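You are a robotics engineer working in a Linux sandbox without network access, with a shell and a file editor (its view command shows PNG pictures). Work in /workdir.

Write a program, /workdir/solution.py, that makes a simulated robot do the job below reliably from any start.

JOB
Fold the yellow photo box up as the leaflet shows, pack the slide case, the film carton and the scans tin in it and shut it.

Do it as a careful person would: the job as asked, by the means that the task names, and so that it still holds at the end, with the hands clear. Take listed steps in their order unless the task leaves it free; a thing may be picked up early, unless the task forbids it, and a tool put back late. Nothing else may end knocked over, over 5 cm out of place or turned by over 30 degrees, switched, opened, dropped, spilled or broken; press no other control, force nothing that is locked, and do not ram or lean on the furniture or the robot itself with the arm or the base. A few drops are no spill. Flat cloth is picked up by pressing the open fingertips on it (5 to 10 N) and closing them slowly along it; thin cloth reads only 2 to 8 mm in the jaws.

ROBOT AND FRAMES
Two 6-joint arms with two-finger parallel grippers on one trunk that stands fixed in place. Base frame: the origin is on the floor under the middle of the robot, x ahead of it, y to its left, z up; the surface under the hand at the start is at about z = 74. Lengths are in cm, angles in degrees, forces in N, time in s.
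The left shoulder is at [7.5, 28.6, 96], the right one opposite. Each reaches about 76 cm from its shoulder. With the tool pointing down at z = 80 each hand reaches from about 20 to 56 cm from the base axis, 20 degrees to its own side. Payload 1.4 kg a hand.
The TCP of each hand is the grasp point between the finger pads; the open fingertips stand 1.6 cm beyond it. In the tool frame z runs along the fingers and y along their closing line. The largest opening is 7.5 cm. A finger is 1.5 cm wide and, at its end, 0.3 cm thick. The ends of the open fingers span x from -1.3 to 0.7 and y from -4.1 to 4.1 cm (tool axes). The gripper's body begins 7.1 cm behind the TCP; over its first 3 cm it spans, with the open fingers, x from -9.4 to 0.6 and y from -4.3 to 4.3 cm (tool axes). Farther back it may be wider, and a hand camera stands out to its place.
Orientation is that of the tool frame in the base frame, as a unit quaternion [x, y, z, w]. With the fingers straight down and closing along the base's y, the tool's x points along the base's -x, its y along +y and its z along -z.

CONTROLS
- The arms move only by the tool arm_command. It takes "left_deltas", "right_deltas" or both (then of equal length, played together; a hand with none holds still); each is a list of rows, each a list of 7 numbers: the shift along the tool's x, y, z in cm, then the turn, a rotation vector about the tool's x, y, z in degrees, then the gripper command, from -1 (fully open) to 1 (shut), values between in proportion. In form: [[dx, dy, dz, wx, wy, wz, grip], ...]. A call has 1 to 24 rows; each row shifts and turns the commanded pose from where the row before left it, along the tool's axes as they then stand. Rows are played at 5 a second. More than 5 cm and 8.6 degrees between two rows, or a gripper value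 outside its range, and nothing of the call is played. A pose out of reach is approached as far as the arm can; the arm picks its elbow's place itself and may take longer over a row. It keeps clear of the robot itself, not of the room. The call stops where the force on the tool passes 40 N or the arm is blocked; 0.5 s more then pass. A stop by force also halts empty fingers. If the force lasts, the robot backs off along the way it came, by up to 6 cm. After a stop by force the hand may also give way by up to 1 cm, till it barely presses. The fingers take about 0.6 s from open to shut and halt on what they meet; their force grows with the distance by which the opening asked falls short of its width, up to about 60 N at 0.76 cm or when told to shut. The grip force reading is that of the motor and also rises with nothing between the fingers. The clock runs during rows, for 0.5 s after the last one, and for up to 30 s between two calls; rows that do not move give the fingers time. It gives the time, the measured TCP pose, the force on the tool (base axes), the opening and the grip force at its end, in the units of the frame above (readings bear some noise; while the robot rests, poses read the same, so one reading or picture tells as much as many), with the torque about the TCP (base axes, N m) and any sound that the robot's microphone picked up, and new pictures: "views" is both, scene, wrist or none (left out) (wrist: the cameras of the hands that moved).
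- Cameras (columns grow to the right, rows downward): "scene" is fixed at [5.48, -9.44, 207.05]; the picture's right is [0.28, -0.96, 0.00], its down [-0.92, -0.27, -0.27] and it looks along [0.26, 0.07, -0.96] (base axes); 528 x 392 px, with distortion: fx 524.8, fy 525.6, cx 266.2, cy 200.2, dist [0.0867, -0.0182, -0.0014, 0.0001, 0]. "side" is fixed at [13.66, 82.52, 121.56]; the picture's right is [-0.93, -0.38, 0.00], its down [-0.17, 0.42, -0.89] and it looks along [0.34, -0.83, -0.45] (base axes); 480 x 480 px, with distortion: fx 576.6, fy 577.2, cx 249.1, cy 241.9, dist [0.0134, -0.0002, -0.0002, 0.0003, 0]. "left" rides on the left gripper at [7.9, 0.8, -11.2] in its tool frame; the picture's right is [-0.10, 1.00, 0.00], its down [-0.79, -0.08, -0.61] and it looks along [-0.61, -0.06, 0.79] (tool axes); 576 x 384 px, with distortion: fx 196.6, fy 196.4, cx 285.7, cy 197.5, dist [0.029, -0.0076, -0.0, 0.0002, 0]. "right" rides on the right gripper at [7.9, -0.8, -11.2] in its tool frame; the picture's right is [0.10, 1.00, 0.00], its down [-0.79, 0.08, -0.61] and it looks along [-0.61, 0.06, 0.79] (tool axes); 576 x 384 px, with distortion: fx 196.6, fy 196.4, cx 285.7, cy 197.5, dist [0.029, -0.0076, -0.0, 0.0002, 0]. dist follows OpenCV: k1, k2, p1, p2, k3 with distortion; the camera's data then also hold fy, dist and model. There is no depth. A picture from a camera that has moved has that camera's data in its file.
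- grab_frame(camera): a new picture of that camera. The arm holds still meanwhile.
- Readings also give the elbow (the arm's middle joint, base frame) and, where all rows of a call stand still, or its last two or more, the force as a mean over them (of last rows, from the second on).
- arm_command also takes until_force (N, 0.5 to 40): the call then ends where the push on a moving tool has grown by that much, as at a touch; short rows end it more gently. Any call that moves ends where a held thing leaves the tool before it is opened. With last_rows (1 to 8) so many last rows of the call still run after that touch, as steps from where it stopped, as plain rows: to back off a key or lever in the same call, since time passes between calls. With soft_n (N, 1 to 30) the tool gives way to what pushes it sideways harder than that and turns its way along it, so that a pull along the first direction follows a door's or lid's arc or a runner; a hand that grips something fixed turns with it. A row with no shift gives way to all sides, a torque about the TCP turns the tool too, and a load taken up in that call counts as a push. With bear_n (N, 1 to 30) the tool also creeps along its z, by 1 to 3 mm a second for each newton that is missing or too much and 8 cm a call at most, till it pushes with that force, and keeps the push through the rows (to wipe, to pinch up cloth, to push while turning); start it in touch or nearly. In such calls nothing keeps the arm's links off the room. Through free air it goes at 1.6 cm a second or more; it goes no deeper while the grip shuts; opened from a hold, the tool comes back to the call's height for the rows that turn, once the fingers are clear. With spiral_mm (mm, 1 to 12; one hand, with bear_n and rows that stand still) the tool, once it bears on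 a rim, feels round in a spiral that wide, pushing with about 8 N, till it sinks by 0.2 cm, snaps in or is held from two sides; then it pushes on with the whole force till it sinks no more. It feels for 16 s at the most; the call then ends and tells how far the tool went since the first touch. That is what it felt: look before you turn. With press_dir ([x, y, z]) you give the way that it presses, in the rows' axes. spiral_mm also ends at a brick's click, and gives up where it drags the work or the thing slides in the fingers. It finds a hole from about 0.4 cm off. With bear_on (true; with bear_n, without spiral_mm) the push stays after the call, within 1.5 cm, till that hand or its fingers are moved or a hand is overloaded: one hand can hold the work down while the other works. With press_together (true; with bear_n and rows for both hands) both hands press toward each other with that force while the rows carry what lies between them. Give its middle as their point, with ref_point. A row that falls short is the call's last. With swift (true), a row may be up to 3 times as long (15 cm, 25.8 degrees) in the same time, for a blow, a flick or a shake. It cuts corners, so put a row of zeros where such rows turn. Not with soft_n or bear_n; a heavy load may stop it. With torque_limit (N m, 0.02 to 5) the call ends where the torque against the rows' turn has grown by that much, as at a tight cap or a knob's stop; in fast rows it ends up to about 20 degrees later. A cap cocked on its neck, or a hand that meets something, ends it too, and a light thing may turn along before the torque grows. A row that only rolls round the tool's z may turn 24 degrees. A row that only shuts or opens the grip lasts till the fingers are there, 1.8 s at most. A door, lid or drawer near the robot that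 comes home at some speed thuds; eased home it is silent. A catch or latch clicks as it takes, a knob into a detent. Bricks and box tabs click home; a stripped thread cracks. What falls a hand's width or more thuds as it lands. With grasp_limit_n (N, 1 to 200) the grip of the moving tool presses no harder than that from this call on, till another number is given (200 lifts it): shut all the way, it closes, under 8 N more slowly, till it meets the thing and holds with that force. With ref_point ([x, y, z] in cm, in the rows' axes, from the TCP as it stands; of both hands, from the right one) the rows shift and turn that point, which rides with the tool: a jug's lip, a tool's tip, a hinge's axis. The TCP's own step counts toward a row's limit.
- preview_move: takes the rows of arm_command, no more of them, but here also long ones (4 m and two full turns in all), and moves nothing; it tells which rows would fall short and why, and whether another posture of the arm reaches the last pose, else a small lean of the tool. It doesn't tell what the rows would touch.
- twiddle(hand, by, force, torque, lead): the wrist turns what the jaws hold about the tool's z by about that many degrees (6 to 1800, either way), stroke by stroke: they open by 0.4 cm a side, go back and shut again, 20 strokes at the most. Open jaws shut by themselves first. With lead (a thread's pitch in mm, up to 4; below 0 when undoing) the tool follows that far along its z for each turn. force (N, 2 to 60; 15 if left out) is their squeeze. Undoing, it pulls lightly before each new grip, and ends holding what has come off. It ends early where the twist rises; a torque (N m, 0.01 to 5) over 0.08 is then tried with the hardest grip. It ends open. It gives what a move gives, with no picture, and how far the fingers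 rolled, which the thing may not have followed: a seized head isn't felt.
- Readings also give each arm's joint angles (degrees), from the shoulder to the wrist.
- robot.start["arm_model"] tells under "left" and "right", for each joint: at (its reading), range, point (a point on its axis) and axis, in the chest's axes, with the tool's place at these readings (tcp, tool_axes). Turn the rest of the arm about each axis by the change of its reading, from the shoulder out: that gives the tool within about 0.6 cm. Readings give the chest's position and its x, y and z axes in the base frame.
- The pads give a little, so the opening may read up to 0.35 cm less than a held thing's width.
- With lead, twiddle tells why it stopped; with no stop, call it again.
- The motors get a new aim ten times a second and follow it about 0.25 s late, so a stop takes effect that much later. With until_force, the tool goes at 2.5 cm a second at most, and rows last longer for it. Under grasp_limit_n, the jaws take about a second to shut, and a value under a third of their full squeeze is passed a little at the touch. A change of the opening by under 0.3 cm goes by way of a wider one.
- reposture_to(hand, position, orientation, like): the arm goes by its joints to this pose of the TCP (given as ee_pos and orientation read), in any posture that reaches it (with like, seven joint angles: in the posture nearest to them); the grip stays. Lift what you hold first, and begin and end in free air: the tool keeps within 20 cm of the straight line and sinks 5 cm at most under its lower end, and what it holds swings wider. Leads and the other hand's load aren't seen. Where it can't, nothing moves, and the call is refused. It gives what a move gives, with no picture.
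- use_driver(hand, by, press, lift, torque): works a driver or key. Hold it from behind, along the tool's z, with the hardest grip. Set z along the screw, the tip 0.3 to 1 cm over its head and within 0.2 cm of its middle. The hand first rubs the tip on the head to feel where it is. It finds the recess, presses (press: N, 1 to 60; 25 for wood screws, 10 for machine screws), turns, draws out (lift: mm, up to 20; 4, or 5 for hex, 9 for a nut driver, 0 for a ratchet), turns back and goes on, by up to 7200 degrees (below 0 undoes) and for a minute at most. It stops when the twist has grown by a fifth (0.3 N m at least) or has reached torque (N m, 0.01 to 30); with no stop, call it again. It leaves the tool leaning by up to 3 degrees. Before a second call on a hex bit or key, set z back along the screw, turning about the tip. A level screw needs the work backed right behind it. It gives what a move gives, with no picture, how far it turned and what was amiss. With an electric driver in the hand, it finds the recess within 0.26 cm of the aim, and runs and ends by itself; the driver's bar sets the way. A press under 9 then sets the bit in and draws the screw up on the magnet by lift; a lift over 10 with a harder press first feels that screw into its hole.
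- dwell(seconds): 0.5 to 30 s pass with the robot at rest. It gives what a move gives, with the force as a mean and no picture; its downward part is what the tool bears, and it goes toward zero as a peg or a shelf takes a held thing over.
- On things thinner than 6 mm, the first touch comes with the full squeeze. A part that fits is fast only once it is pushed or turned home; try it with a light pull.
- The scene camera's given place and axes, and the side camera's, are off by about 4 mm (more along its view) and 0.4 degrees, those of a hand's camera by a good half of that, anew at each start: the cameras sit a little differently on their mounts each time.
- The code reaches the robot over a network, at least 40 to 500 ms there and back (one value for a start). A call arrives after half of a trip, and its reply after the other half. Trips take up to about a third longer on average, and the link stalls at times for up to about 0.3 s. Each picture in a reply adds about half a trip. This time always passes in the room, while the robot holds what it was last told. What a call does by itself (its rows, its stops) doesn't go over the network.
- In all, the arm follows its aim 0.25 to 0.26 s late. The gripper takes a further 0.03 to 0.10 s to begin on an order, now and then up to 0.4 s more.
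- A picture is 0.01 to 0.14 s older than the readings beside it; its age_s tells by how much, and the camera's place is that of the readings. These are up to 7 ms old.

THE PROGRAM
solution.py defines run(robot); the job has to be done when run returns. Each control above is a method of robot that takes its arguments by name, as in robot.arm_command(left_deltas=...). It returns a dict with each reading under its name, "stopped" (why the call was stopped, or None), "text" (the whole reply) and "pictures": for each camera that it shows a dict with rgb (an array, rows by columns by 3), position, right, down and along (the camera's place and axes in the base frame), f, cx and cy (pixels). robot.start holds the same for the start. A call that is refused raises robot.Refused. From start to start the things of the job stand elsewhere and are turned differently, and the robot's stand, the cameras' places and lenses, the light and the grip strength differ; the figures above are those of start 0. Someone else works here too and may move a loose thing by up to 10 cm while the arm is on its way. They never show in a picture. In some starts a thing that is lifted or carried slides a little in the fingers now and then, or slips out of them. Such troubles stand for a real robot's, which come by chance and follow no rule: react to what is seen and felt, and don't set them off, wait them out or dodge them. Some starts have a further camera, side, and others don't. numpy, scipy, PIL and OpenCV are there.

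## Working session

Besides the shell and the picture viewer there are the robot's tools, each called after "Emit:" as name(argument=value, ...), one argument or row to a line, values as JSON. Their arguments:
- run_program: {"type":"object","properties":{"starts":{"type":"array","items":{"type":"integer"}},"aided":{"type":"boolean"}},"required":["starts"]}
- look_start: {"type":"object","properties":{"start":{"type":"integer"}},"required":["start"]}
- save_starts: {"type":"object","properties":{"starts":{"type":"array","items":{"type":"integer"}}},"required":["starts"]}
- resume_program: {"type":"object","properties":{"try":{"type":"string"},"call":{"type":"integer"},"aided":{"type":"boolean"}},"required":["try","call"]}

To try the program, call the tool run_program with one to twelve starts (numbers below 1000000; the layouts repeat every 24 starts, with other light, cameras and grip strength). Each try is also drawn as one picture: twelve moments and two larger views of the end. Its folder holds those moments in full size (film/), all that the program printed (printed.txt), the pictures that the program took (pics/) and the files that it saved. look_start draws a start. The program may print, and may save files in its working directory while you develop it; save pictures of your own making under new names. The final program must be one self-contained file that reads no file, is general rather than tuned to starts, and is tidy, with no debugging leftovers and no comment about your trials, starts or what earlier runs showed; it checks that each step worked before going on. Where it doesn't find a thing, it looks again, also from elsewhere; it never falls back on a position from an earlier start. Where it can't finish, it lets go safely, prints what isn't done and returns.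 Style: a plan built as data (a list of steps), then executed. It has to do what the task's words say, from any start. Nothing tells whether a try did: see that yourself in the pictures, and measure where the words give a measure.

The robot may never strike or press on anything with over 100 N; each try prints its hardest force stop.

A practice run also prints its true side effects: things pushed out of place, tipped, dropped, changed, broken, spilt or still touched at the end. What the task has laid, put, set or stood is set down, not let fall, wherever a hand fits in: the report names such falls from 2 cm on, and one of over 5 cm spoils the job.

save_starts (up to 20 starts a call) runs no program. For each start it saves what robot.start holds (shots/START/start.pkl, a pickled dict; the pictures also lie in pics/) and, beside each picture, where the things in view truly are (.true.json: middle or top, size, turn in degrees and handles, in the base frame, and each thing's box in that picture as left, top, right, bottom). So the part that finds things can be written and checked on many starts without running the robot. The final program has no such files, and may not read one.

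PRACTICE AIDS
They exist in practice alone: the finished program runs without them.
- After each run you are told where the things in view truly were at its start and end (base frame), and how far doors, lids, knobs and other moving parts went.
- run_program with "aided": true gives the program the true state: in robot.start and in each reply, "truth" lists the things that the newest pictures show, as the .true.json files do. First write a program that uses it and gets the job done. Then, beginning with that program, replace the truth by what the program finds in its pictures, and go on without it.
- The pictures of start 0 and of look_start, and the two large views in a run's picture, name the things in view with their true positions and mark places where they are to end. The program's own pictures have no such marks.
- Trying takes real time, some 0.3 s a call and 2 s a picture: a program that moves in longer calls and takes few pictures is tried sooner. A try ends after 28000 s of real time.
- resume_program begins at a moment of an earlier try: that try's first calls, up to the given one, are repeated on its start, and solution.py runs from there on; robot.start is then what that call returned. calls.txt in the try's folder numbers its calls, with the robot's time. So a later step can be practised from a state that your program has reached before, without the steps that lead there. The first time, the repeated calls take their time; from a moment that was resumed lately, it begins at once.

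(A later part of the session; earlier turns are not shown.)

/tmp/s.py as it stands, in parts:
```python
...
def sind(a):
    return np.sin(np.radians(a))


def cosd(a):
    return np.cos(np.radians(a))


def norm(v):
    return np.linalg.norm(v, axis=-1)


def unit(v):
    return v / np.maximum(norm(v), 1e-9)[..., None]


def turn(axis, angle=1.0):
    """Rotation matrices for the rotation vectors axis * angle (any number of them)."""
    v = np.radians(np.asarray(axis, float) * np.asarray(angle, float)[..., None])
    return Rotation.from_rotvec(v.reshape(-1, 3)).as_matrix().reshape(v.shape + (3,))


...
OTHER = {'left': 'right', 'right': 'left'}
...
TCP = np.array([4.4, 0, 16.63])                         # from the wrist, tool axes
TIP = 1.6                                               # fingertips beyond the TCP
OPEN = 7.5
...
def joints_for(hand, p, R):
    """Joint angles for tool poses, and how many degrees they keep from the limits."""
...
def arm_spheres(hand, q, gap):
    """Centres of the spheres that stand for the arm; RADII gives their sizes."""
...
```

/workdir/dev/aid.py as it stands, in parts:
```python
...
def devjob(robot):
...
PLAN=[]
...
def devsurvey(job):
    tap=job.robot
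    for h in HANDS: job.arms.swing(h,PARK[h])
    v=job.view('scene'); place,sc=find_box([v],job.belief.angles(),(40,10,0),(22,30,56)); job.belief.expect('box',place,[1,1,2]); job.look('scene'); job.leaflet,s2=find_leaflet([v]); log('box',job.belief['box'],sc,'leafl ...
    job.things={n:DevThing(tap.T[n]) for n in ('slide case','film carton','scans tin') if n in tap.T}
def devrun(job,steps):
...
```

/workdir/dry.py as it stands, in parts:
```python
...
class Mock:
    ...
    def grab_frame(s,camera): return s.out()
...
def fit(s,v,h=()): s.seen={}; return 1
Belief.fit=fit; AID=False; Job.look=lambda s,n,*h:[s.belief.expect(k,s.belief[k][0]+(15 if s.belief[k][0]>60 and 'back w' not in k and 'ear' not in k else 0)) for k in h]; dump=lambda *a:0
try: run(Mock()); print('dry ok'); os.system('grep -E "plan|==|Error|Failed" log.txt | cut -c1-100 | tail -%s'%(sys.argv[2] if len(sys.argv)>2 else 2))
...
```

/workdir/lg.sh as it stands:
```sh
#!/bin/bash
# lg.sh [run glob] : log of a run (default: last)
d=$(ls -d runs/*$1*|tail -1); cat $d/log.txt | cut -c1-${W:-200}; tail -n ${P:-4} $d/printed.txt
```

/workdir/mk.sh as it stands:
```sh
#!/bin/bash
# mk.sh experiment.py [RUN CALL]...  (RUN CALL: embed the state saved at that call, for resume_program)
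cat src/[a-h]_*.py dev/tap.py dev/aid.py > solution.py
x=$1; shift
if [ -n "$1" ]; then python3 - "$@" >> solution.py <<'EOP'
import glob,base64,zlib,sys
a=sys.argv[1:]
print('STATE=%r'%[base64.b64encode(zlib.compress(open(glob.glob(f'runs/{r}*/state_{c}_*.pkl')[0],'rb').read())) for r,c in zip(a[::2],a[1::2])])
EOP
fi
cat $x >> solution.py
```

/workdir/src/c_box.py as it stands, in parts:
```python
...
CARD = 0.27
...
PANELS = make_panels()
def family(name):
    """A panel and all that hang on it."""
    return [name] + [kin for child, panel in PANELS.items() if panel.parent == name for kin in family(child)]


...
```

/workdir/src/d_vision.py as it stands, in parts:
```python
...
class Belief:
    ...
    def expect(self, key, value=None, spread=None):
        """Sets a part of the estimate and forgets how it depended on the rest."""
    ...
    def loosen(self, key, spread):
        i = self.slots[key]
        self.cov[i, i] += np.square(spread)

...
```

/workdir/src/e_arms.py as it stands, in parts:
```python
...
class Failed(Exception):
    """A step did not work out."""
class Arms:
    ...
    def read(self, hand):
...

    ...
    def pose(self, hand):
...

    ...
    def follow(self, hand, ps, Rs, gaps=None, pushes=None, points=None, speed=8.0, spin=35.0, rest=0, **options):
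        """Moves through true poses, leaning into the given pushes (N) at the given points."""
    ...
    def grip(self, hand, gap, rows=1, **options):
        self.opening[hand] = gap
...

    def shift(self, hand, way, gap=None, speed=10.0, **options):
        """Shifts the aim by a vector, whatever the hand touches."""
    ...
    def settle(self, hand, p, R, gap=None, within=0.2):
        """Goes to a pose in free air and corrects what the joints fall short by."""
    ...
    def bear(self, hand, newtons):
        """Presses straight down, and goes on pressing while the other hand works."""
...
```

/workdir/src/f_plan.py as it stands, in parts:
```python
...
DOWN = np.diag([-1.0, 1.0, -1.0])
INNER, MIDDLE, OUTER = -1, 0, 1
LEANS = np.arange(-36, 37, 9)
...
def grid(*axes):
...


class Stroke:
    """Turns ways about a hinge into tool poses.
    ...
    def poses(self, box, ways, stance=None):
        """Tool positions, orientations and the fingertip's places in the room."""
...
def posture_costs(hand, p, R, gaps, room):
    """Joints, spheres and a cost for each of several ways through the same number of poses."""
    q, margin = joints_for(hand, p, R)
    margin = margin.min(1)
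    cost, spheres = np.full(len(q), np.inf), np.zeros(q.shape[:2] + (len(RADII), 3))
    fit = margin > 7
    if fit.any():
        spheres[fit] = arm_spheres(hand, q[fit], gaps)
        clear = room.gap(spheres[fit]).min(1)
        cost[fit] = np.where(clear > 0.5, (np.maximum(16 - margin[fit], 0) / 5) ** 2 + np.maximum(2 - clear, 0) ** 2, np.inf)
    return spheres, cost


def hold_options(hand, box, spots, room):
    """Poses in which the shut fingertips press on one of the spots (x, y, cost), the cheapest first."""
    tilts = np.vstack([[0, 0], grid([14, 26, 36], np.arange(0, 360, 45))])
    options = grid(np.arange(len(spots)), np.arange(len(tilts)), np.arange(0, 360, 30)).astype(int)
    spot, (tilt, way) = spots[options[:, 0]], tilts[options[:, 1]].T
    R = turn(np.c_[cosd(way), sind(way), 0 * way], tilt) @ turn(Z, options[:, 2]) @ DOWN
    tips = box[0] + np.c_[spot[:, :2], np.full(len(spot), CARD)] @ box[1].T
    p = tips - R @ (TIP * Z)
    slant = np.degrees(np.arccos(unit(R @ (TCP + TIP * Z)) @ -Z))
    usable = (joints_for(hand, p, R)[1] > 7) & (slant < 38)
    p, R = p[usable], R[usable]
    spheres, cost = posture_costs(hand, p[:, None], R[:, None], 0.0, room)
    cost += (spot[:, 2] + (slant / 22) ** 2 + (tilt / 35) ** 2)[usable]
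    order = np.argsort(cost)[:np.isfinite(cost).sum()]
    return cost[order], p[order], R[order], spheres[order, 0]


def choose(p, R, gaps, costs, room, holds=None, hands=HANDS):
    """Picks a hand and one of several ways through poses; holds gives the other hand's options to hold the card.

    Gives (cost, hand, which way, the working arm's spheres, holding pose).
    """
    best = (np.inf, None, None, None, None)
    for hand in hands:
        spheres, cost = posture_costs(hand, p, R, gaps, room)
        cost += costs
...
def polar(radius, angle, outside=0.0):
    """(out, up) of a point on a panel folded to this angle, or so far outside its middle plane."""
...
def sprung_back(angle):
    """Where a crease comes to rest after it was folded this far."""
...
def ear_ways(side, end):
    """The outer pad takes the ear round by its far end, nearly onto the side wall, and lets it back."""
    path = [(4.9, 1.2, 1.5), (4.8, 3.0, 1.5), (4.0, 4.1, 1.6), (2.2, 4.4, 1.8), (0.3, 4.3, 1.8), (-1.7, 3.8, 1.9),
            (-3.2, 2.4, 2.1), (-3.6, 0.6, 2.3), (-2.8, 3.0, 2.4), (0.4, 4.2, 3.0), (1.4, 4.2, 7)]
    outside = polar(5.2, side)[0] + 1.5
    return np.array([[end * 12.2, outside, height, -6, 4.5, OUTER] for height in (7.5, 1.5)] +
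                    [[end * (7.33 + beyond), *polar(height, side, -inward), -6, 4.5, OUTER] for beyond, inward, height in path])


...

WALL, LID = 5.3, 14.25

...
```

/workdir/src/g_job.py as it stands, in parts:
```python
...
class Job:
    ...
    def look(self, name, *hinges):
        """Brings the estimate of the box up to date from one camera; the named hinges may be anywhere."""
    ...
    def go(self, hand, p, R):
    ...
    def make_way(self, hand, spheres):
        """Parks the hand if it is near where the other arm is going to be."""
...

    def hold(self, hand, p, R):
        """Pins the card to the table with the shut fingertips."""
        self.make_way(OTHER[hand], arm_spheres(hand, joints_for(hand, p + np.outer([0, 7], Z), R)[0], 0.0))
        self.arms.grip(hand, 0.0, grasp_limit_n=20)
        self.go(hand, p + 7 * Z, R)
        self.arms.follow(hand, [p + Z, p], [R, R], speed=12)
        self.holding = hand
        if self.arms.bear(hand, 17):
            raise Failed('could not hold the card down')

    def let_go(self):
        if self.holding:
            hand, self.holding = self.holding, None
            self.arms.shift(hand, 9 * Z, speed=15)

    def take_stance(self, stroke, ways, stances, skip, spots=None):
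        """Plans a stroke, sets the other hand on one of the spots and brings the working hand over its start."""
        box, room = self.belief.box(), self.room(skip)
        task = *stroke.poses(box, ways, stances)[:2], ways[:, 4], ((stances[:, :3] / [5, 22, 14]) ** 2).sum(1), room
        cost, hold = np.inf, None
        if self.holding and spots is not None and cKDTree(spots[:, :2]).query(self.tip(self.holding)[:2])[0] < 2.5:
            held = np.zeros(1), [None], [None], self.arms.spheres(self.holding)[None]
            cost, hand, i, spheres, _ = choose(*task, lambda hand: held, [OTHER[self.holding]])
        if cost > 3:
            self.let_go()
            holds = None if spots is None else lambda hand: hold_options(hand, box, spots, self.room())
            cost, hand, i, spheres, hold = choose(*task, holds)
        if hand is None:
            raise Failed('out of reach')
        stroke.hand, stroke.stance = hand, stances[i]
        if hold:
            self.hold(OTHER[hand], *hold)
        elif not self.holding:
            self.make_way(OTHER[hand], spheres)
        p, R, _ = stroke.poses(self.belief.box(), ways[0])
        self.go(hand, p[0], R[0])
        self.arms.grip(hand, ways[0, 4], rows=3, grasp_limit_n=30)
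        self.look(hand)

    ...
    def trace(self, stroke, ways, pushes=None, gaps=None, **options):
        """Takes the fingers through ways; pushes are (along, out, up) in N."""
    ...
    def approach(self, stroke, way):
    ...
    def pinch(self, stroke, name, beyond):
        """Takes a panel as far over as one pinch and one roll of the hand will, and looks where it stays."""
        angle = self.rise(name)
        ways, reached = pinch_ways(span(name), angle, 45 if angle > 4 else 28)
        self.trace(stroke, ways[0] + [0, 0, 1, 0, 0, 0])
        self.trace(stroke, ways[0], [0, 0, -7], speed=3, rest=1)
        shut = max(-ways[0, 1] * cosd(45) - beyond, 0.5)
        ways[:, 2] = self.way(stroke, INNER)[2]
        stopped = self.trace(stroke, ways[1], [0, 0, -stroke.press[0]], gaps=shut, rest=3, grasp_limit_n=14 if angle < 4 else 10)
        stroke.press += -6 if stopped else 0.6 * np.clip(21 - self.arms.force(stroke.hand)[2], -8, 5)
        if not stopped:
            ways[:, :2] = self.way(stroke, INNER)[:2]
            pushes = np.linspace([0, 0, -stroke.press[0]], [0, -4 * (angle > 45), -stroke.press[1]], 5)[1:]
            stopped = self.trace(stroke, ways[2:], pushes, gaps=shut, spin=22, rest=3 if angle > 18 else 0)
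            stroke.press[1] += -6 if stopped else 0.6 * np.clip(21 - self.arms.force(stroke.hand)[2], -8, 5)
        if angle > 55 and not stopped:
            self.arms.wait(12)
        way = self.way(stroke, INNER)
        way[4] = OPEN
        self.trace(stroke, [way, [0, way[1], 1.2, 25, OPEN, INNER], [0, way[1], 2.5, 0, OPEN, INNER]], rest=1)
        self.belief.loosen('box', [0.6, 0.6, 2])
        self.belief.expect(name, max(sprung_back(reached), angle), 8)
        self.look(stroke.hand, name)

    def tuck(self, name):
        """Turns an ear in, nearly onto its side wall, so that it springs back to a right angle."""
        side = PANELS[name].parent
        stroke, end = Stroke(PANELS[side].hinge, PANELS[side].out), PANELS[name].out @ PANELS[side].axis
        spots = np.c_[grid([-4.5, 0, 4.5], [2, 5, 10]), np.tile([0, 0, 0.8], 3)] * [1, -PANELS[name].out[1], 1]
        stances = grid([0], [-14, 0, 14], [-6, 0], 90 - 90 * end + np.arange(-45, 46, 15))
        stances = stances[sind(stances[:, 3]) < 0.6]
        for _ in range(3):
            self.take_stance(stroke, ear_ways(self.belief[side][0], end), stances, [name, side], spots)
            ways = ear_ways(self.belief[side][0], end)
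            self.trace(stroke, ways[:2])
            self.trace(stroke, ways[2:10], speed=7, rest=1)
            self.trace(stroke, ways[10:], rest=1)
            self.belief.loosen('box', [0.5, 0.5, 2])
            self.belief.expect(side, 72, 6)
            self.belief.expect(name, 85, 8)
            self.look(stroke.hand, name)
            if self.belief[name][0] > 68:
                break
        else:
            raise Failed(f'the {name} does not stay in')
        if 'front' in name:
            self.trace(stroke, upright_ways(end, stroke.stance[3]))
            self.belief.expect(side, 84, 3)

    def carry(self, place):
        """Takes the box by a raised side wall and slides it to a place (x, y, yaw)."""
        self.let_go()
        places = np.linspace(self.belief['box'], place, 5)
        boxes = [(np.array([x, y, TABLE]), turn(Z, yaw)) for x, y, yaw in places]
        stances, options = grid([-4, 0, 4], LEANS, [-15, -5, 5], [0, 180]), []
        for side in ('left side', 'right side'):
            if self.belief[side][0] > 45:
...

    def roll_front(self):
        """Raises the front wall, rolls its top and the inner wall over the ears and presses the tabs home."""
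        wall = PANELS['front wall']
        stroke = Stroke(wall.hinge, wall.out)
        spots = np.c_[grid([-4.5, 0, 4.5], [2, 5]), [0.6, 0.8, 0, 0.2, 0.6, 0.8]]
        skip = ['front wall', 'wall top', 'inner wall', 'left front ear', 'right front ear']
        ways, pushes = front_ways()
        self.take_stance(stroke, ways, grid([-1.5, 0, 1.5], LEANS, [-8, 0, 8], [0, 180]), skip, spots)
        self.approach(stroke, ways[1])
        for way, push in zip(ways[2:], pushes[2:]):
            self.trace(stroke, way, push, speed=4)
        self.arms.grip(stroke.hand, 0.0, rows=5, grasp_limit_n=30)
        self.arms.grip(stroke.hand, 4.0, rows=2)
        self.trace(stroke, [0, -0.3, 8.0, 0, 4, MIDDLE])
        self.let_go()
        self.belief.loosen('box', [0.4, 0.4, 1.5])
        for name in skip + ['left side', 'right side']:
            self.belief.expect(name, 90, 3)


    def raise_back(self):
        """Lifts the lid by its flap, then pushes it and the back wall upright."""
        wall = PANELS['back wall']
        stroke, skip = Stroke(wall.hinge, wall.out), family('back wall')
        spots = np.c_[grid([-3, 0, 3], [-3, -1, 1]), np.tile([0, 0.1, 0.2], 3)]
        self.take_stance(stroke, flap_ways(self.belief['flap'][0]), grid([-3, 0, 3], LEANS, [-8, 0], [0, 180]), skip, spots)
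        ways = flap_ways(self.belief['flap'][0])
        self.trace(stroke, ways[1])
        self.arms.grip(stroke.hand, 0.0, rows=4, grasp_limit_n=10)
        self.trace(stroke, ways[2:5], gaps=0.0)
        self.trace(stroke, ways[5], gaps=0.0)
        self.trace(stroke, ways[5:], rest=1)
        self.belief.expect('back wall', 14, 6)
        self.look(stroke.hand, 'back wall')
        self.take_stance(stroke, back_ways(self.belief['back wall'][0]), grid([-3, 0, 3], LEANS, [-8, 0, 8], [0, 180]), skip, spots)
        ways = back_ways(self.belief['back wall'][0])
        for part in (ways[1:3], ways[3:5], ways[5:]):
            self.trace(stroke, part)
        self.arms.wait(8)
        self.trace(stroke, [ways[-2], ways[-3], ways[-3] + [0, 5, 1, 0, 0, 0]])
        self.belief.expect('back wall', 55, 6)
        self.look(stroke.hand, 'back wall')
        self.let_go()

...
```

```bash
cd /workdir; for s in 21 45 69; do echo "--- $s"; ./lg.sh 037_start$s | awk '/== roll_f/{exit} {print}' | grep -E "(LS|RS)=1[34]|(LS|RS)=[89].*E=|==.*tuck|  plan.*\] \[|E=[0-9]{2,3}|(LS|RS)=[0-9]+ ?$|!" | sed -E 's/F\[[^]]*\] //; s/!stopped.*/STOP/' | cut -c1-100 | tail -34; done; grep -h -o -E "(LS|RS)=1(4[7-9]|5.)[^!]{0,30}" runs/02*/log.txt runs/01*/log.txt | head
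```

```text
--- 21
11 l a0.4 I[0.2 0.5] O[4.9 2.8] r26 g5.2 8N LS=30
23 l a-0.0 I[-1.8 0.5] O[-0.4 1.9] r45 g2.0 LS=126
24 l a0.1 I[-1.9 2.4] O[5.6 2.5] r0 g7.5 LS=64
29 l a0.2 I[-3.3 0.7] O[-2.0 2.0] r45 g1.9 6N LS=141 LFE=-13 LBE=-13
30 l a0.2 I[-3.2 0.7] O[-2.1 1.9] r45 g1.6 6N LS=146 LFE=-26 LBE=-26
31 l a-0.1 I[-3.2 2.4] O[4.3 2.4] r0 g7.5 LS=87 LFE=-10 LBE=-10
40 l a0.2 I[0.1 0.3] O[2.8 1.6] r25 g3.0 RS=10
52 l a0.3 I[-1.5 0.2] O[-1.0 0.7] r45 g0.7 5N RS=137 RFE=-3 RBE=-3 B=34.9,8.7,18
58 l a0.3 I[-3.3 0.2] O[-2.1 1.4] r44 g1.7 9N RS=144 RFE=-16 RBE=-16
59 l a0.2 I[-3.4 0.1] O[-2.2 1.3] r45 g1.6 6N RS=147 RFE=-28 RBE=-28
60 l a-0.1 I[-3.4 2.5] O[4.1 2.5] r-0 g7.5 RS=88 RFE=-12 RBE=-12 B=35.2,8.8,18
76 l a-0.1 I[0.7 0.7] O[5.9 0.5] r-2 g5.2 4N STOP
== tuck left back ear t= 190.7
  plan 0.7/1.0s left [ 0. 14.  0. 15.] [-0.6 -5.5 0.9]
107 l a2.8 I[-4.9 3.2] O[-0.6 2.4] r-6 g4.5 LS=72 LBE=171
108 l a7.6 I[-7.5 8.2] O[-3.3 7.5] r-6 g4.5 LBE=88
== tuck right back ear t= 216.0
  plan 1.2/0.0s left [  0. -14.   0. 225.] [-0.7 -5.5 0.9]
121 r [-4.95 -5.41 0.87] g0.0 RS=43
  plan inf/0.0s 0.9/0.5s left [  0.   0.   0. 195.] [-4.8 -5.4 0.9]
127 l a-5.2 I[-3.4 2.7] O[0.9 2.2] r-7 g4.5 RBE=172
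128 l a-9.9 I[-2.0 8.5] O[2.2 8.1] r-6 g4.5 RBE=89
== tuck left front ear t= 248.9
  plan 0.8/2.0s right [  0. -14.   0. 150.] [4.0 2.2 0.4]
141 r a-1.6 I[-4.0 3.5] O[-0.2 2.5] r-7 g4.5 LS=74 LFE=165
142 r a-6.7 I[-5.7 8.8] O[-1.9 7.9] r-6 g4.5 LFE=85
144 r a-0.9 I[-1.3 9.0] O[3.0 8.0] r-4 g5.0 LS=87
== tuck right front ear t= 279.5
  plan inf/0.0s 1.7/0.3s right [  0.  14.   0. -15.] [-0.4 10.1 0.4]
155 r a5.2 I[-3.4 2.2] O[1.0 2.0] r-7 g4.5 RS=26 RFE=172 FW=0
156 r a9.8 I[-2.2 8.1] O[2.2 8.0] r-6 g4.5 RS=41 RFE=90
158 r a4.7 I[-2.8 7.8] O[2.0 7.8] r-4 g4.9 RS=42
--- 45
17 l a0.3 I[-0.8 0.1] O[3.1 3.9] r44 g5.5 6N LS=66
23 l a0.0 I[-1.9 0.2] O[0.0 2.2] r46 g2.8 LS=120
24 l a-0.1 I[-1.8 2.4] O[5.7 2.4] r0 g7.5 LS=64
29 l a0.1 I[-3.0 0.4] O[-1.7 1.6] r45 g1.7 7N LS=141 LFE=-9 LBE=-9
30 l a0.1 I[-3.0 0.4] O[-1.8 1.5] r45 g1.6 6N LS=142 LFE=-16 LBE=-16 B=34.9,9.0,18
31 l a-0.0 I[-3.0 2.5] O[4.5 2.5] r0 g7.5 LS=84 LFE=-3 LBE=-3
46 l a0.5 I[-0.5 0.5] O[3.1 3.5] r40 g4.7 4N STOP
58 l a0.0 I[-2.6 0.0] O[-1.7 0.9] r44 g1.2 8N RS=139 RFE=-5 RBE=-5
64 l a0.1 I[-4.0 0.1] O[-2.8 1.3] r44 g1.8 10N RS=145 RFE=-18 RBE=-18 B=32.9,8.3,16
65 l a0.1 I[-4.1 0.0] O[-2.8 1.2] r44 g1.7 6N RS=148 RFE=-32 RBE=-31 B=32.9,8.2,16
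66 l a-0.2 I[-4.6 2.4] O[2.9 2.1] r-2 g7.5 RS=88 RFE=-13 RBE=-13 B=32.8,8.2,16
73 l [-8.85 -0.04 2.90] g0.3 15N LS=84
== tuck left back ear t= 202.5
  plan 0.6/0.8s left [ 0. 14.  0. 15.] [-0.6 -5.2 0.9]
108 l a2.7 I[-5.0 3.1] O[-0.6 2.4] r-6 g4.6 LS=73 LBE=170
109 l a7.6 I[-7.7 8.3] O[-3.3 7.5] r-6 g4.6 LBE=88
== tuck right back ear t= 228.9
  plan 1.5/0.0s left [  0. -14.   0. 225.] [-0.6 -5.2 0.9]
114 l a-15.1 I[-0.9 2.9] O[2.5 3.5] r-5 g4.6 RS=70
  plan inf/0.0s 1.1/0.4s left [  0.   0.   0. 210.] [4.2 -10.3 0.8]
127 l a-6.4 I[-4.5 3.1] O[-0.6 2.5] r-7 g4.6 RS=67 RBE=169
128 l a-11.0 I[-5.7 8.4] O[-1.8 8.0] r-6 g4.6 RS=71 RBE=88
== tuck left front ear t= 261.6
  plan 1.7/1.4s right [  0. -14.   0. 150.] [-0.3 5.1 0.2]
140 r a-1.6 I[-4.2 3.3] O[-0.4 2.4] r-6 g4.5 LS=71 LFE=172 B=37.9,4.5,-3
141 r a-6.6 I[-5.8 8.8] O[-2.0 7.9] r-6 g4.5 LFE=90
143 r a-0.9 I[-1.3 9.0] O[3.0 8.1] r-4 g5.0 LS=82
== tuck right front ear t= 291.8
  plan inf/0.0s 1.9/0.2s right [  0.   0.   0. -30.] [-0.4 10.0 0.1]
153 r a14.4 I[-0.6 2.0] O[3.2 1.6] r-6 g4.5 RS=70
154 r a6.5 I[-4.1 3.1] O[-0.3 2.6] r-7 g4.5 RS=63 RFE=162
155 r a11.0 I[-5.5 8.6] O[-1.7 8.2] r-6 g4.5 RS=71 RFE=84
157 r a6.0 I[-2.1 8.1] O[2.2 7.8] r-4 g5.0 RS=89 RFE=65
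--- 69
11 l a0.2 I[0.5 0.6] O[4.9 2.9] r28 g4.9 16N LS=30
12 l a0.0 I[0.6 2.4] O[8.1 2.4] r-0 g7.5 LS=8
18 l a-0.0 I[-0.2 2.5] O[7.3 2.5] r-0 g7.5 LS=27
22 l a-0.0 I[-1.8 0.7] O[4.8 0.6] r-1 g6.6 3N STOP
28 l a0.2 I[-0.8 1.0] O[-0.6 1.2] r46 g0.3 20N LS=136 LFE=-2 LBE=-2
33 l a0.2 I[-3.1 0.5] O[0.7 0.6] r1 g3.8 LS=84
34 l a-0.0 I[-2.8 0.8] O[-1.7 1.9] r46 g1.5 5N LS=140 LFE=-11 LBE=-11
36 l a0.0 I[-2.7 2.3] O[4.8 2.3] r0 g7.5 LS=83 LFE=0 LBE=0
56 l a0.2 I[-1.6 0.7] O[4.8 0.7] r-0 g6.4 STOP
67 l a0.2 I[-3.4 0.5] O[0.2 0.5] r0 g3.5 11N RS=92
68 l a0.0 I[-3.4 0.3] O[-2.2 1.5] r45 g1.6 10N RS=144 RFE=-16 RBE=-16
69 l a0.1 I[-3.4 0.3] O[-2.3 1.4] r45 g1.5 8N RS=147 RFE=-28 RBE=-28
70 l a-0.0 I[-3.5 2.5] O[4.1 2.4] r-0 g7.5 RS=87 RFE=-12 RBE=-12 B=34.9,9.1,18
== tuck left back ear t= 210.8
  plan 0.8/1.3s left [ 0. 14.  0. 30.] [-5.2 -5.3 0.8]
118 l a1.6 I[-4.5 3.5] O[-0.6 2.5] r-7 g4.5 LS=72 LBE=169
119 l a6.7 I[-7.1 8.6] O[-3.3 7.7] r-6 g4.5 LBE=87
== tuck right back ear t= 236.6
  plan 1.6/0.0s left [  0. -14.   0. 225.] [-5.0 -5.3 0.8]
125 l a-7.1 I[-4.5 2.1] O[-1.3 2.5] r-7 g4.5 RS=60 RBE=152 B=37.6,4.7,-1
126 l a-11.9 I[-7.1 6.9] O[-3.9 7.3] r-6 g4.5 RS=71 RBE=78
== tuck left front ear t= 248.1
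  plan 0.9/1.7s right [  0. -14.   0. 150.] [4.0 2.1 0.6]
138 r a-1.6 I[-4.1 3.4] O[-0.2 2.4] r-7 g4.5 LS=64 LFE=172
139 r a-6.7 I[-5.5 8.9] O[-1.7 8.0] r-6 g4.5 LS=68 LFE=90
141 r a-0.9 I[-1.3 8.9] O[3.0 8.0] r-4 g5.0 LS=81
== tuck right front ear t= 277.8
  plan inf/0.0s 1.8/0.4s right [  0.  14.  -6. -15.] [-0.4 10.1 0.6]
152 r a5.2 I[-4.5 3.2] O[-0.2 2.5] r-6 g4.5 RS=65 RFE=164
153 r a9.9 I[-6.0 8.9] O[-1.7 8.3] r-6 g4.5 RS=71 RFE=85 RBE=77
155 r a4.7 I[-2.7 8.4] O[2.1 7.9] r-4 g5.0 RS=88 RFE=78
LS=147 LFE=-26 LBE=-26 B41.7,11.0,74
LS=149 LFE=-33 LBE=-33 B41.7,11.0,74
LS=149 LFE=-35 LBE=-35 B41.7,11.0,74
LS=159 RS=0.4 LFE=-75 LBE=-75 FW=0.7
LS=159 RS=0.4 LFE=-75 LBE=-75 FW=0.7
```

```bash
cd /workdir
python3 - <<'EOF'
s=open('src/f_plan.py').read()
a=s.index('def hold_options'); b=s.index('def choose(')
s=s[:a]+'''def tip_holds(box, spots):
    """Poses, opening and costs with which the shut fingertips press on one of the spots (x, y, cost)."""
    tilts = np.vstack([[0, 0], grid([14, 26, 36], np.arange(0, 360, 45))])
    options = grid(np.arange(len(spots)), np.arange(len(tilts)), np.arange(0, 360, 30)).astype(int)
    spot, (tilt, way) = spots[options[:, 0]], tilts[options[:, 1]].T
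    R = turn(np.c_[cosd(way), sind(way), 0 * way], tilt) @ turn(Z, options[:, 2]) @ DOWN
    p = box[0] + np.c_[spot[:, :2], np.full(len(spot), CARD)] @ box[1].T - R @ (TIP * Z)
    slant = np.degrees(np.arccos(unit(R @ (TCP + TIP * Z)) @ -Z))
    return p[slant < 38], R[slant < 38], 0.0, (spot[:, 2] + (slant / 22) ** 2 + (tilt / 35) ** 2)[slant < 38]


def ear_holds(box):
    """The same for the slanting edges of the open fingers, laid across both back ears."""
    tilts = np.array([28.0, 33, 38])
    R = box[1] @ turn(X, -tilts) @ turn(Z, 90) @ DOWN
    return box[0] + box[1] @ [0, 7.7, 5.4] - R @ [-3.1, 0, -0.5], R, OPEN, ((tilts - 35) / 8) ** 2


def hold_options(hand, holds, room):
    """The costs, poses and spheres of those holds that the hand can take, the cheapest first."""
    p, R, gap, costs = holds
    spheres, cost = posture_costs(hand, p[:, None], R[:, None], gap, room)
    cost += costs
    order = np.argsort(cost)[:np.isfinite(cost).sum()]
    return cost[order], p[order], R[order], spheres[order, 0]


'''+s[b:]
a=s.index('    outside = polar(5.2, side)[0] + 1.5'); b=s.index("WALL, LID =")
s=s[:a]+'''    outside = polar(5.2, side)[0] + 3.0
    return np.array([[end * 12.2, outside, height, -6, 6.5, OUTER] for height in (7.5, 1.5)] +
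                    [[end * (7.33 + beyond), *polar(height, side, -inward), -6, 4.5, OUTER] for beyond, inward, height in path])


def upright_ways():
    """The outer pad nudges a side wall upright."""
    return np.array([[0, out, up, -4, 5.5, OUTER] for out, up in ((3.7, 8), (3.7, 3.9), (-0.1, 3.9), (2, 4.2), (2, 8))])


def front_ways(states):
    """The inner fingertip hooks the inner wall near its edge and takes the three front panels through states.

    A state gives their angles, the fingertip's distance from the inner wall's crease, the roll and the opening.
    Gives the ways and the pushes that the creases need along them.
    """
    ways, pushes = [], []
    for wall, top, inner, touch, roll, gap in states:
        angle = wall + top + inner
        edge = polar(5.32, wall) + polar(0.67, wall + top) + polar(5.09, angle) - 2 * polar(0, 0)
        lying = max(angle, 105 + roll)
        ways.append([0, *(edge + polar(touch - 5.09, lying, np.interp(angle, [130, 200], [0.45, 0.15])) - polar(0, 0)), roll, gap, INNER])
        pushes.append([0, -2.5 * sind(lying), 2.5 * min(cosd(lying), 0)])
    return np.array(ways), np.array(pushes)


RAISING = [(0, 1, 21, 3.6, -42, 0), (2, 5, 32, 3.6, -42, 0), (8, 9, 40, 3.6, -42, 0), (21, 11, 43, 3.6, -42, 0),
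           (45, 11, 44, 3.6, -40, 0), (68, 11, 44, 3.6, -35, 0), (82, 12, 46, 3.6, -30, 0)]
ROLLING = [(48, 2, 24, 3.4, -35, 6), (68, 9, 38, 3.5, -32, 6), (86, 12, 46, 3.6, -26, 6), (90, 17, 66, 3.6, -17, 6),
           (90, 22, 92, 3.6, -8, 5.4), (90, 28, 116, 3.7, -3, 3.9), (90, 48, 120, 3.9, 0, 2.4)]


'''+s[b:]
open('src/f_plan.py','w').write(s)

s=open('src/g_job.py').read()
a=s.index('    def hold(self'); b=s.index('    def let_go')
s=s[:a]+'''    def hold(self, hand, p, R, gap):
        """Pins the card to the table."""
        self.make_way(OTHER[hand], arm_spheres(hand, joints_for(hand, p + np.outer([0, 7], Z), R)[0], gap))
        self.arms.grip(hand, gap, grasp_limit_n=20)
        self.go(hand, p + 7 * Z, R)
        if gap:
            self.look(hand)
            self.arms.settle(hand, p + 2 * Z, R)
        self.arms.follow(hand, [p + Z, p], [R, R], speed=12)
        self.holding = hand
        if self.arms.bear(hand, 17):
            raise Failed('could not hold the card down')

'''+s[b:]
a=s.index('    def take_stance'); b=s.index('        if hand is None:\n            raise Failed(\'out of reach\')')
s=s[:a]+'''    def take_stance(self, stroke, ways, stances, skip, holds=None):
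        """Plans a stroke, lets the other hand take one of the holds and brings the working hand over its start."""
        box, room = self.belief.box(), self.room(skip)
        task = *stroke.poses(box, ways, stances)[:2], ways[:, 4], ((stances[:, :3] / [5, 22, 14]) ** 2).sum(1), room
        cost, hold = np.inf, None
        if self.holding and holds and norm(holds[0] - self.arms.pose(self.holding)[0]).min() < 2:
            held = np.zeros(1), [None], [None], self.arms.spheres(self.holding)[None]
            cost, hand, i, spheres, _ = choose(*task, lambda hand: held, [OTHER[self.holding]])
        if cost > 3:
            self.let_go()
            room = self.room(['left back ear', 'right back ear'] if holds and holds[2] else ())
            cost, hand, i, spheres, hold = choose(*task, holds and (lambda hand: hold_options(hand, holds, room)))
'''+s[b:]
s=s.replace("self.hold(OTHER[hand], *hold)","self.hold(OTHER[hand], *hold, holds[2])")
s=s.replace("[name, side], spots)","[name, side], tip_holds(self.belief.box(), spots))")
s=s.replace("""            self.trace(stroke, ways[2:10], speed=7, rest=1)
            self.trace(stroke, ways[10:], rest=1)""","""            self.trace(stroke, ways[2:10], speed=7, rest=8)
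            self.trace(stroke, ways[10:], rest=1)""")
s=s.replace("stances = stances[sind(stances[:, 3]) < 0.6]","stances = stances[abs(sind(stances[:, 3])) < 0.6]")
s=s.replace("""                break
        else:
            raise Failed(f'the {name} does not stay in')
        if 'front' in name:
            self.trace(stroke, upright_ways(end, stroke.stance[3]))
            self.belief.expect(side, 84, 3)
""","""                return
        raise Failed(f'the {name} does not stay in')

    def nudge(self, side):
        \"\"\"Sets a side wall as upright as its crease will leave it.\"\"\"
        stroke, ways = Stroke(PANELS[side].hinge, PANELS[side].out), upright_ways()
        spots = np.c_[grid([-4.5, 0, 4.5], [-4, 0, 4, 10]), np.tile([0, 0, 0, 0.5], 3)]
        self.take_stance(stroke, ways, grid([-3, 0, 3], LEANS, [-8, 0], [0, 180]), family(side), tip_holds(self.belief.box(), spots))
        self.trace(stroke, ways[:3], rest=3)
        self.trace(stroke, ways[3:])
        self.belief.expect(side, 84, 3)
""")
s=s.replace("""        self.belief.expect(name, max(sprung_back(reached), angle), 8)
""","""        self.belief.expect(name, max(sprung_back(reached), angle), 8)
        if 'side' in name and angle > 45:
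            for ear in family(name)[1:]:
                self.belief.expect(ear, -7, 6)
""")
a=s.index('    def roll_front'); b=s.index('    def raise_back')
s=s[:a]+'''    def raise_front(self):
        """Hooks the lifted edge of the inner wall and takes the front wall upright."""
        stroke, (ways, pushes) = Stroke(PANELS['front wall'].hinge, PANELS['front wall'].out), front_ways(RAISING)
        before = np.array([[0, 13.0, height, -42, 0, INNER] for height in (6, 0.8)])
        spots = np.c_[grid([-4.5, 0, 4.5], [0, 4]), [0.4, 0.6, 0, 0.2, 0.4, 0.6]]
        self.take_stance(stroke, np.vstack([before, ways]), grid([-1.5, 0, 1.5], LEANS, [-8, 0, 8], [0, 180]),
                         family('front wall'), tip_holds(self.belief.box(), spots))
        self.approach(stroke, before[1])
        self.trace(stroke, ways, pushes, speed=5, rest=8)
        self.trace(stroke, [ways[-2], ways[-3] + [0, 2, 1, 0, 0, 0], ways[-3] + [0, 4, 4, 10, 0, 0]], rest=1)
        self.belief.loosen('box', [0.4, 0.4, 1.5])
        self.belief.expect('front wall', 48, 6)
        self.belief.expect('inner wall', 25, 5)
        self.look(stroke.hand, 'front wall')

    def roll_front(self):
        """Rolls the wall top and the inner wall over the ears and presses the tabs home."""
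        stroke, (ways, pushes) = Stroke(PANELS['front wall'].hinge, PANELS['front wall'].out), front_ways(ROLLING)
        before = ways[0] + [[0, 2.5, 3, 0, 0, 0], [0, 2, 0, 0, 0, 0]]
        skip = family('front wall') + ['left front ear', 'right front ear']
        self.take_stance(stroke, np.vstack([before, ways]), grid([-1.5, 0, 1.5], LEANS, [-8, 0, 8], [0, 180]), skip, ear_holds(self.belief.box()))
        self.approach(stroke, before[1])
        for way, push in zip(ways, pushes):
            self.trace(stroke, way, push, speed=4)
        self.arms.grip(stroke.hand, 0.0, rows=5, grasp_limit_n=30)
        self.arms.shift(stroke.hand, -0.6 * Z, speed=1)
        self.arms.grip(stroke.hand, 4.0, rows=2)
        self.trace(stroke, [0, -0.3, 8.0, 0, 4, MIDDLE])
        self.let_go()
        self.belief.loosen('box', [0.4, 0.4, 1.5])
        for name in skip + ['left side', 'right side']:
            self.belief.expect(name, 90, 3)

'''+s[b:]
s=s.replace("[0, 180]), skip, spots)","[0, 180]), skip, tip_holds(self.belief.box(), spots))")
open('src/g_job.py','w').write(s)
s=open('src/f_plan.py').read()
s=s.replace("""    q, margin = joints_for(hand, p, R)
    margin = margin.min(1)""","""    q, margin = joints_for(hand, p, R)
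    margin = margin.min(1)""")
open('src/f_plan.py','w').write(s)
EOF
cat > dev/x2.py <<'EOF'
def run(robot):
    tap,job=devjob(robot); devsurvey(job)
    devrun(job,[('fold','left side',79),('fold','right side',79),('carry',(38,5,0)),('fold','inner wall',14),('tuck','left back ear'),('tuck','right back ear'),('tuck','left front ear'),('tuck','right front ear'),('raise_front',),('nudge','left side'),('nudge','right side'),('roll_front',)])
    tap.grab_frame(camera='right'); tap.grab_frame(camera='scene')
EOF
sed -i "s/'back w' not in k/'wall' not in k/" dry.py; ./mk.sh dev/x2.py && python3 dry.py 21 22
```

```text
  plan 0.2/0.0s left [  0.   9.   0. 180.] None
== fold right side 79 t= 31.900000000000006
  plan 0.0/0.0s left [0. 0. 0. 0.] None
== carry (38, 5, 0) t= 63.79999999999999
== fold inner wall 14 t= 71.49999999999999
  plan 0.0/0.1s 0.2/0.0s 0.9/0.0s left [  1.5  18.    0.  180. ] None
== tuck left back ear t= 83.59999999999997
  plan 0.6/0.8s left [ 0. 14.  0. 15.] [0.1 -4.9 0.1]
== tuck right back ear t= 98.39999999999996
  plan inf/0.0s 1.2/0.7s left [  0. -14.   0. 210.] [0.1 -4.9 0.2]
== tuck left front ear t= 113.79999999999995
  plan 1.0/1.4s right [  0. -14.   0. 150.] [0.2 4.9 0.1]
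== tuck right front ear t= 129.89999999999995
  plan inf/0.0s 1.9/0.3s right [  0.  14.   0. -15.] [0.2 9.9 0.2]
== raise_front t= 145.99999999999997
  plan 0.9/0.2s right [ -1.5   9.    0.  180. ] [0.2 3.9 0.1]
== nudge left side t= 163.29999999999998
  plan inf/0.0s 1.9/1.8s right [-3. -9.  0.  0.] [4.7 9.9 0.1]
== nudge right side t= 173.6
  plan 1.9/0.0s right [  3.  27.   0. 180.] [4.7 9.9 0.1]
== roll_front t= 178.7
  plan 0.3/0.1s right [  0.   0.   0. 180.] [0.1 3.9 5.6]
dry ok
```

```bash
cd /workdir && ls && wc -l src/*.py && cat dev/x2.py && cat mk.sh
```

```text
dev
dry.py
lf.sh
lg.sh
mk.sh
mo.sh
pics
runs
shots
solution.py
src
start0
tr.py
v
   64 src/a_geom.py
  100 src/b_arm.py
   92 src/c_box.py
  293 src/d_vision.py
  116 src/e_arms.py
  216 src/f_plan.py
  314 src/g_job.py
 1195 total
def run(robot):
    tap,job=devjob(robot); devsurvey(job)
    devrun(job,[('fold','left side',79),('fold','right side',79),('carry',(38,5,0)),('fold','inner wall',14),('tuck','left back ear'),('tuck','right back ear'),('tuck','left front ear'),('tuck','right front ear'),('raise_front',),('nudge','left side'),('nudge','right side'),('roll_front',)])
    tap.grab_frame(camera='right'); tap.grab_frame(camera='scene')
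#!/bin/bash
# mk.sh experiment.py [RUN CALL]...  (RUN CALL: embed the state saved at that call, for resume_program)
cat src/[a-h]_*.py dev/tap.py dev/aid.py > solution.py
x=$1; shift
if [ -n "$1" ]; then python3 - "$@" >> solution.py <<'EOP'
import glob,base64,zlib,sys
a=sys.argv[1:]
print('STATE=%r'%[base64.b64encode(zlib.compress(open(glob.glob(f'runs/{r}*/state_{c}_*.pkl')[0],'rb').read())) for r,c in zip(a[::2],a[1::2])])
EOP
fi
cat $x >> solution.py
```

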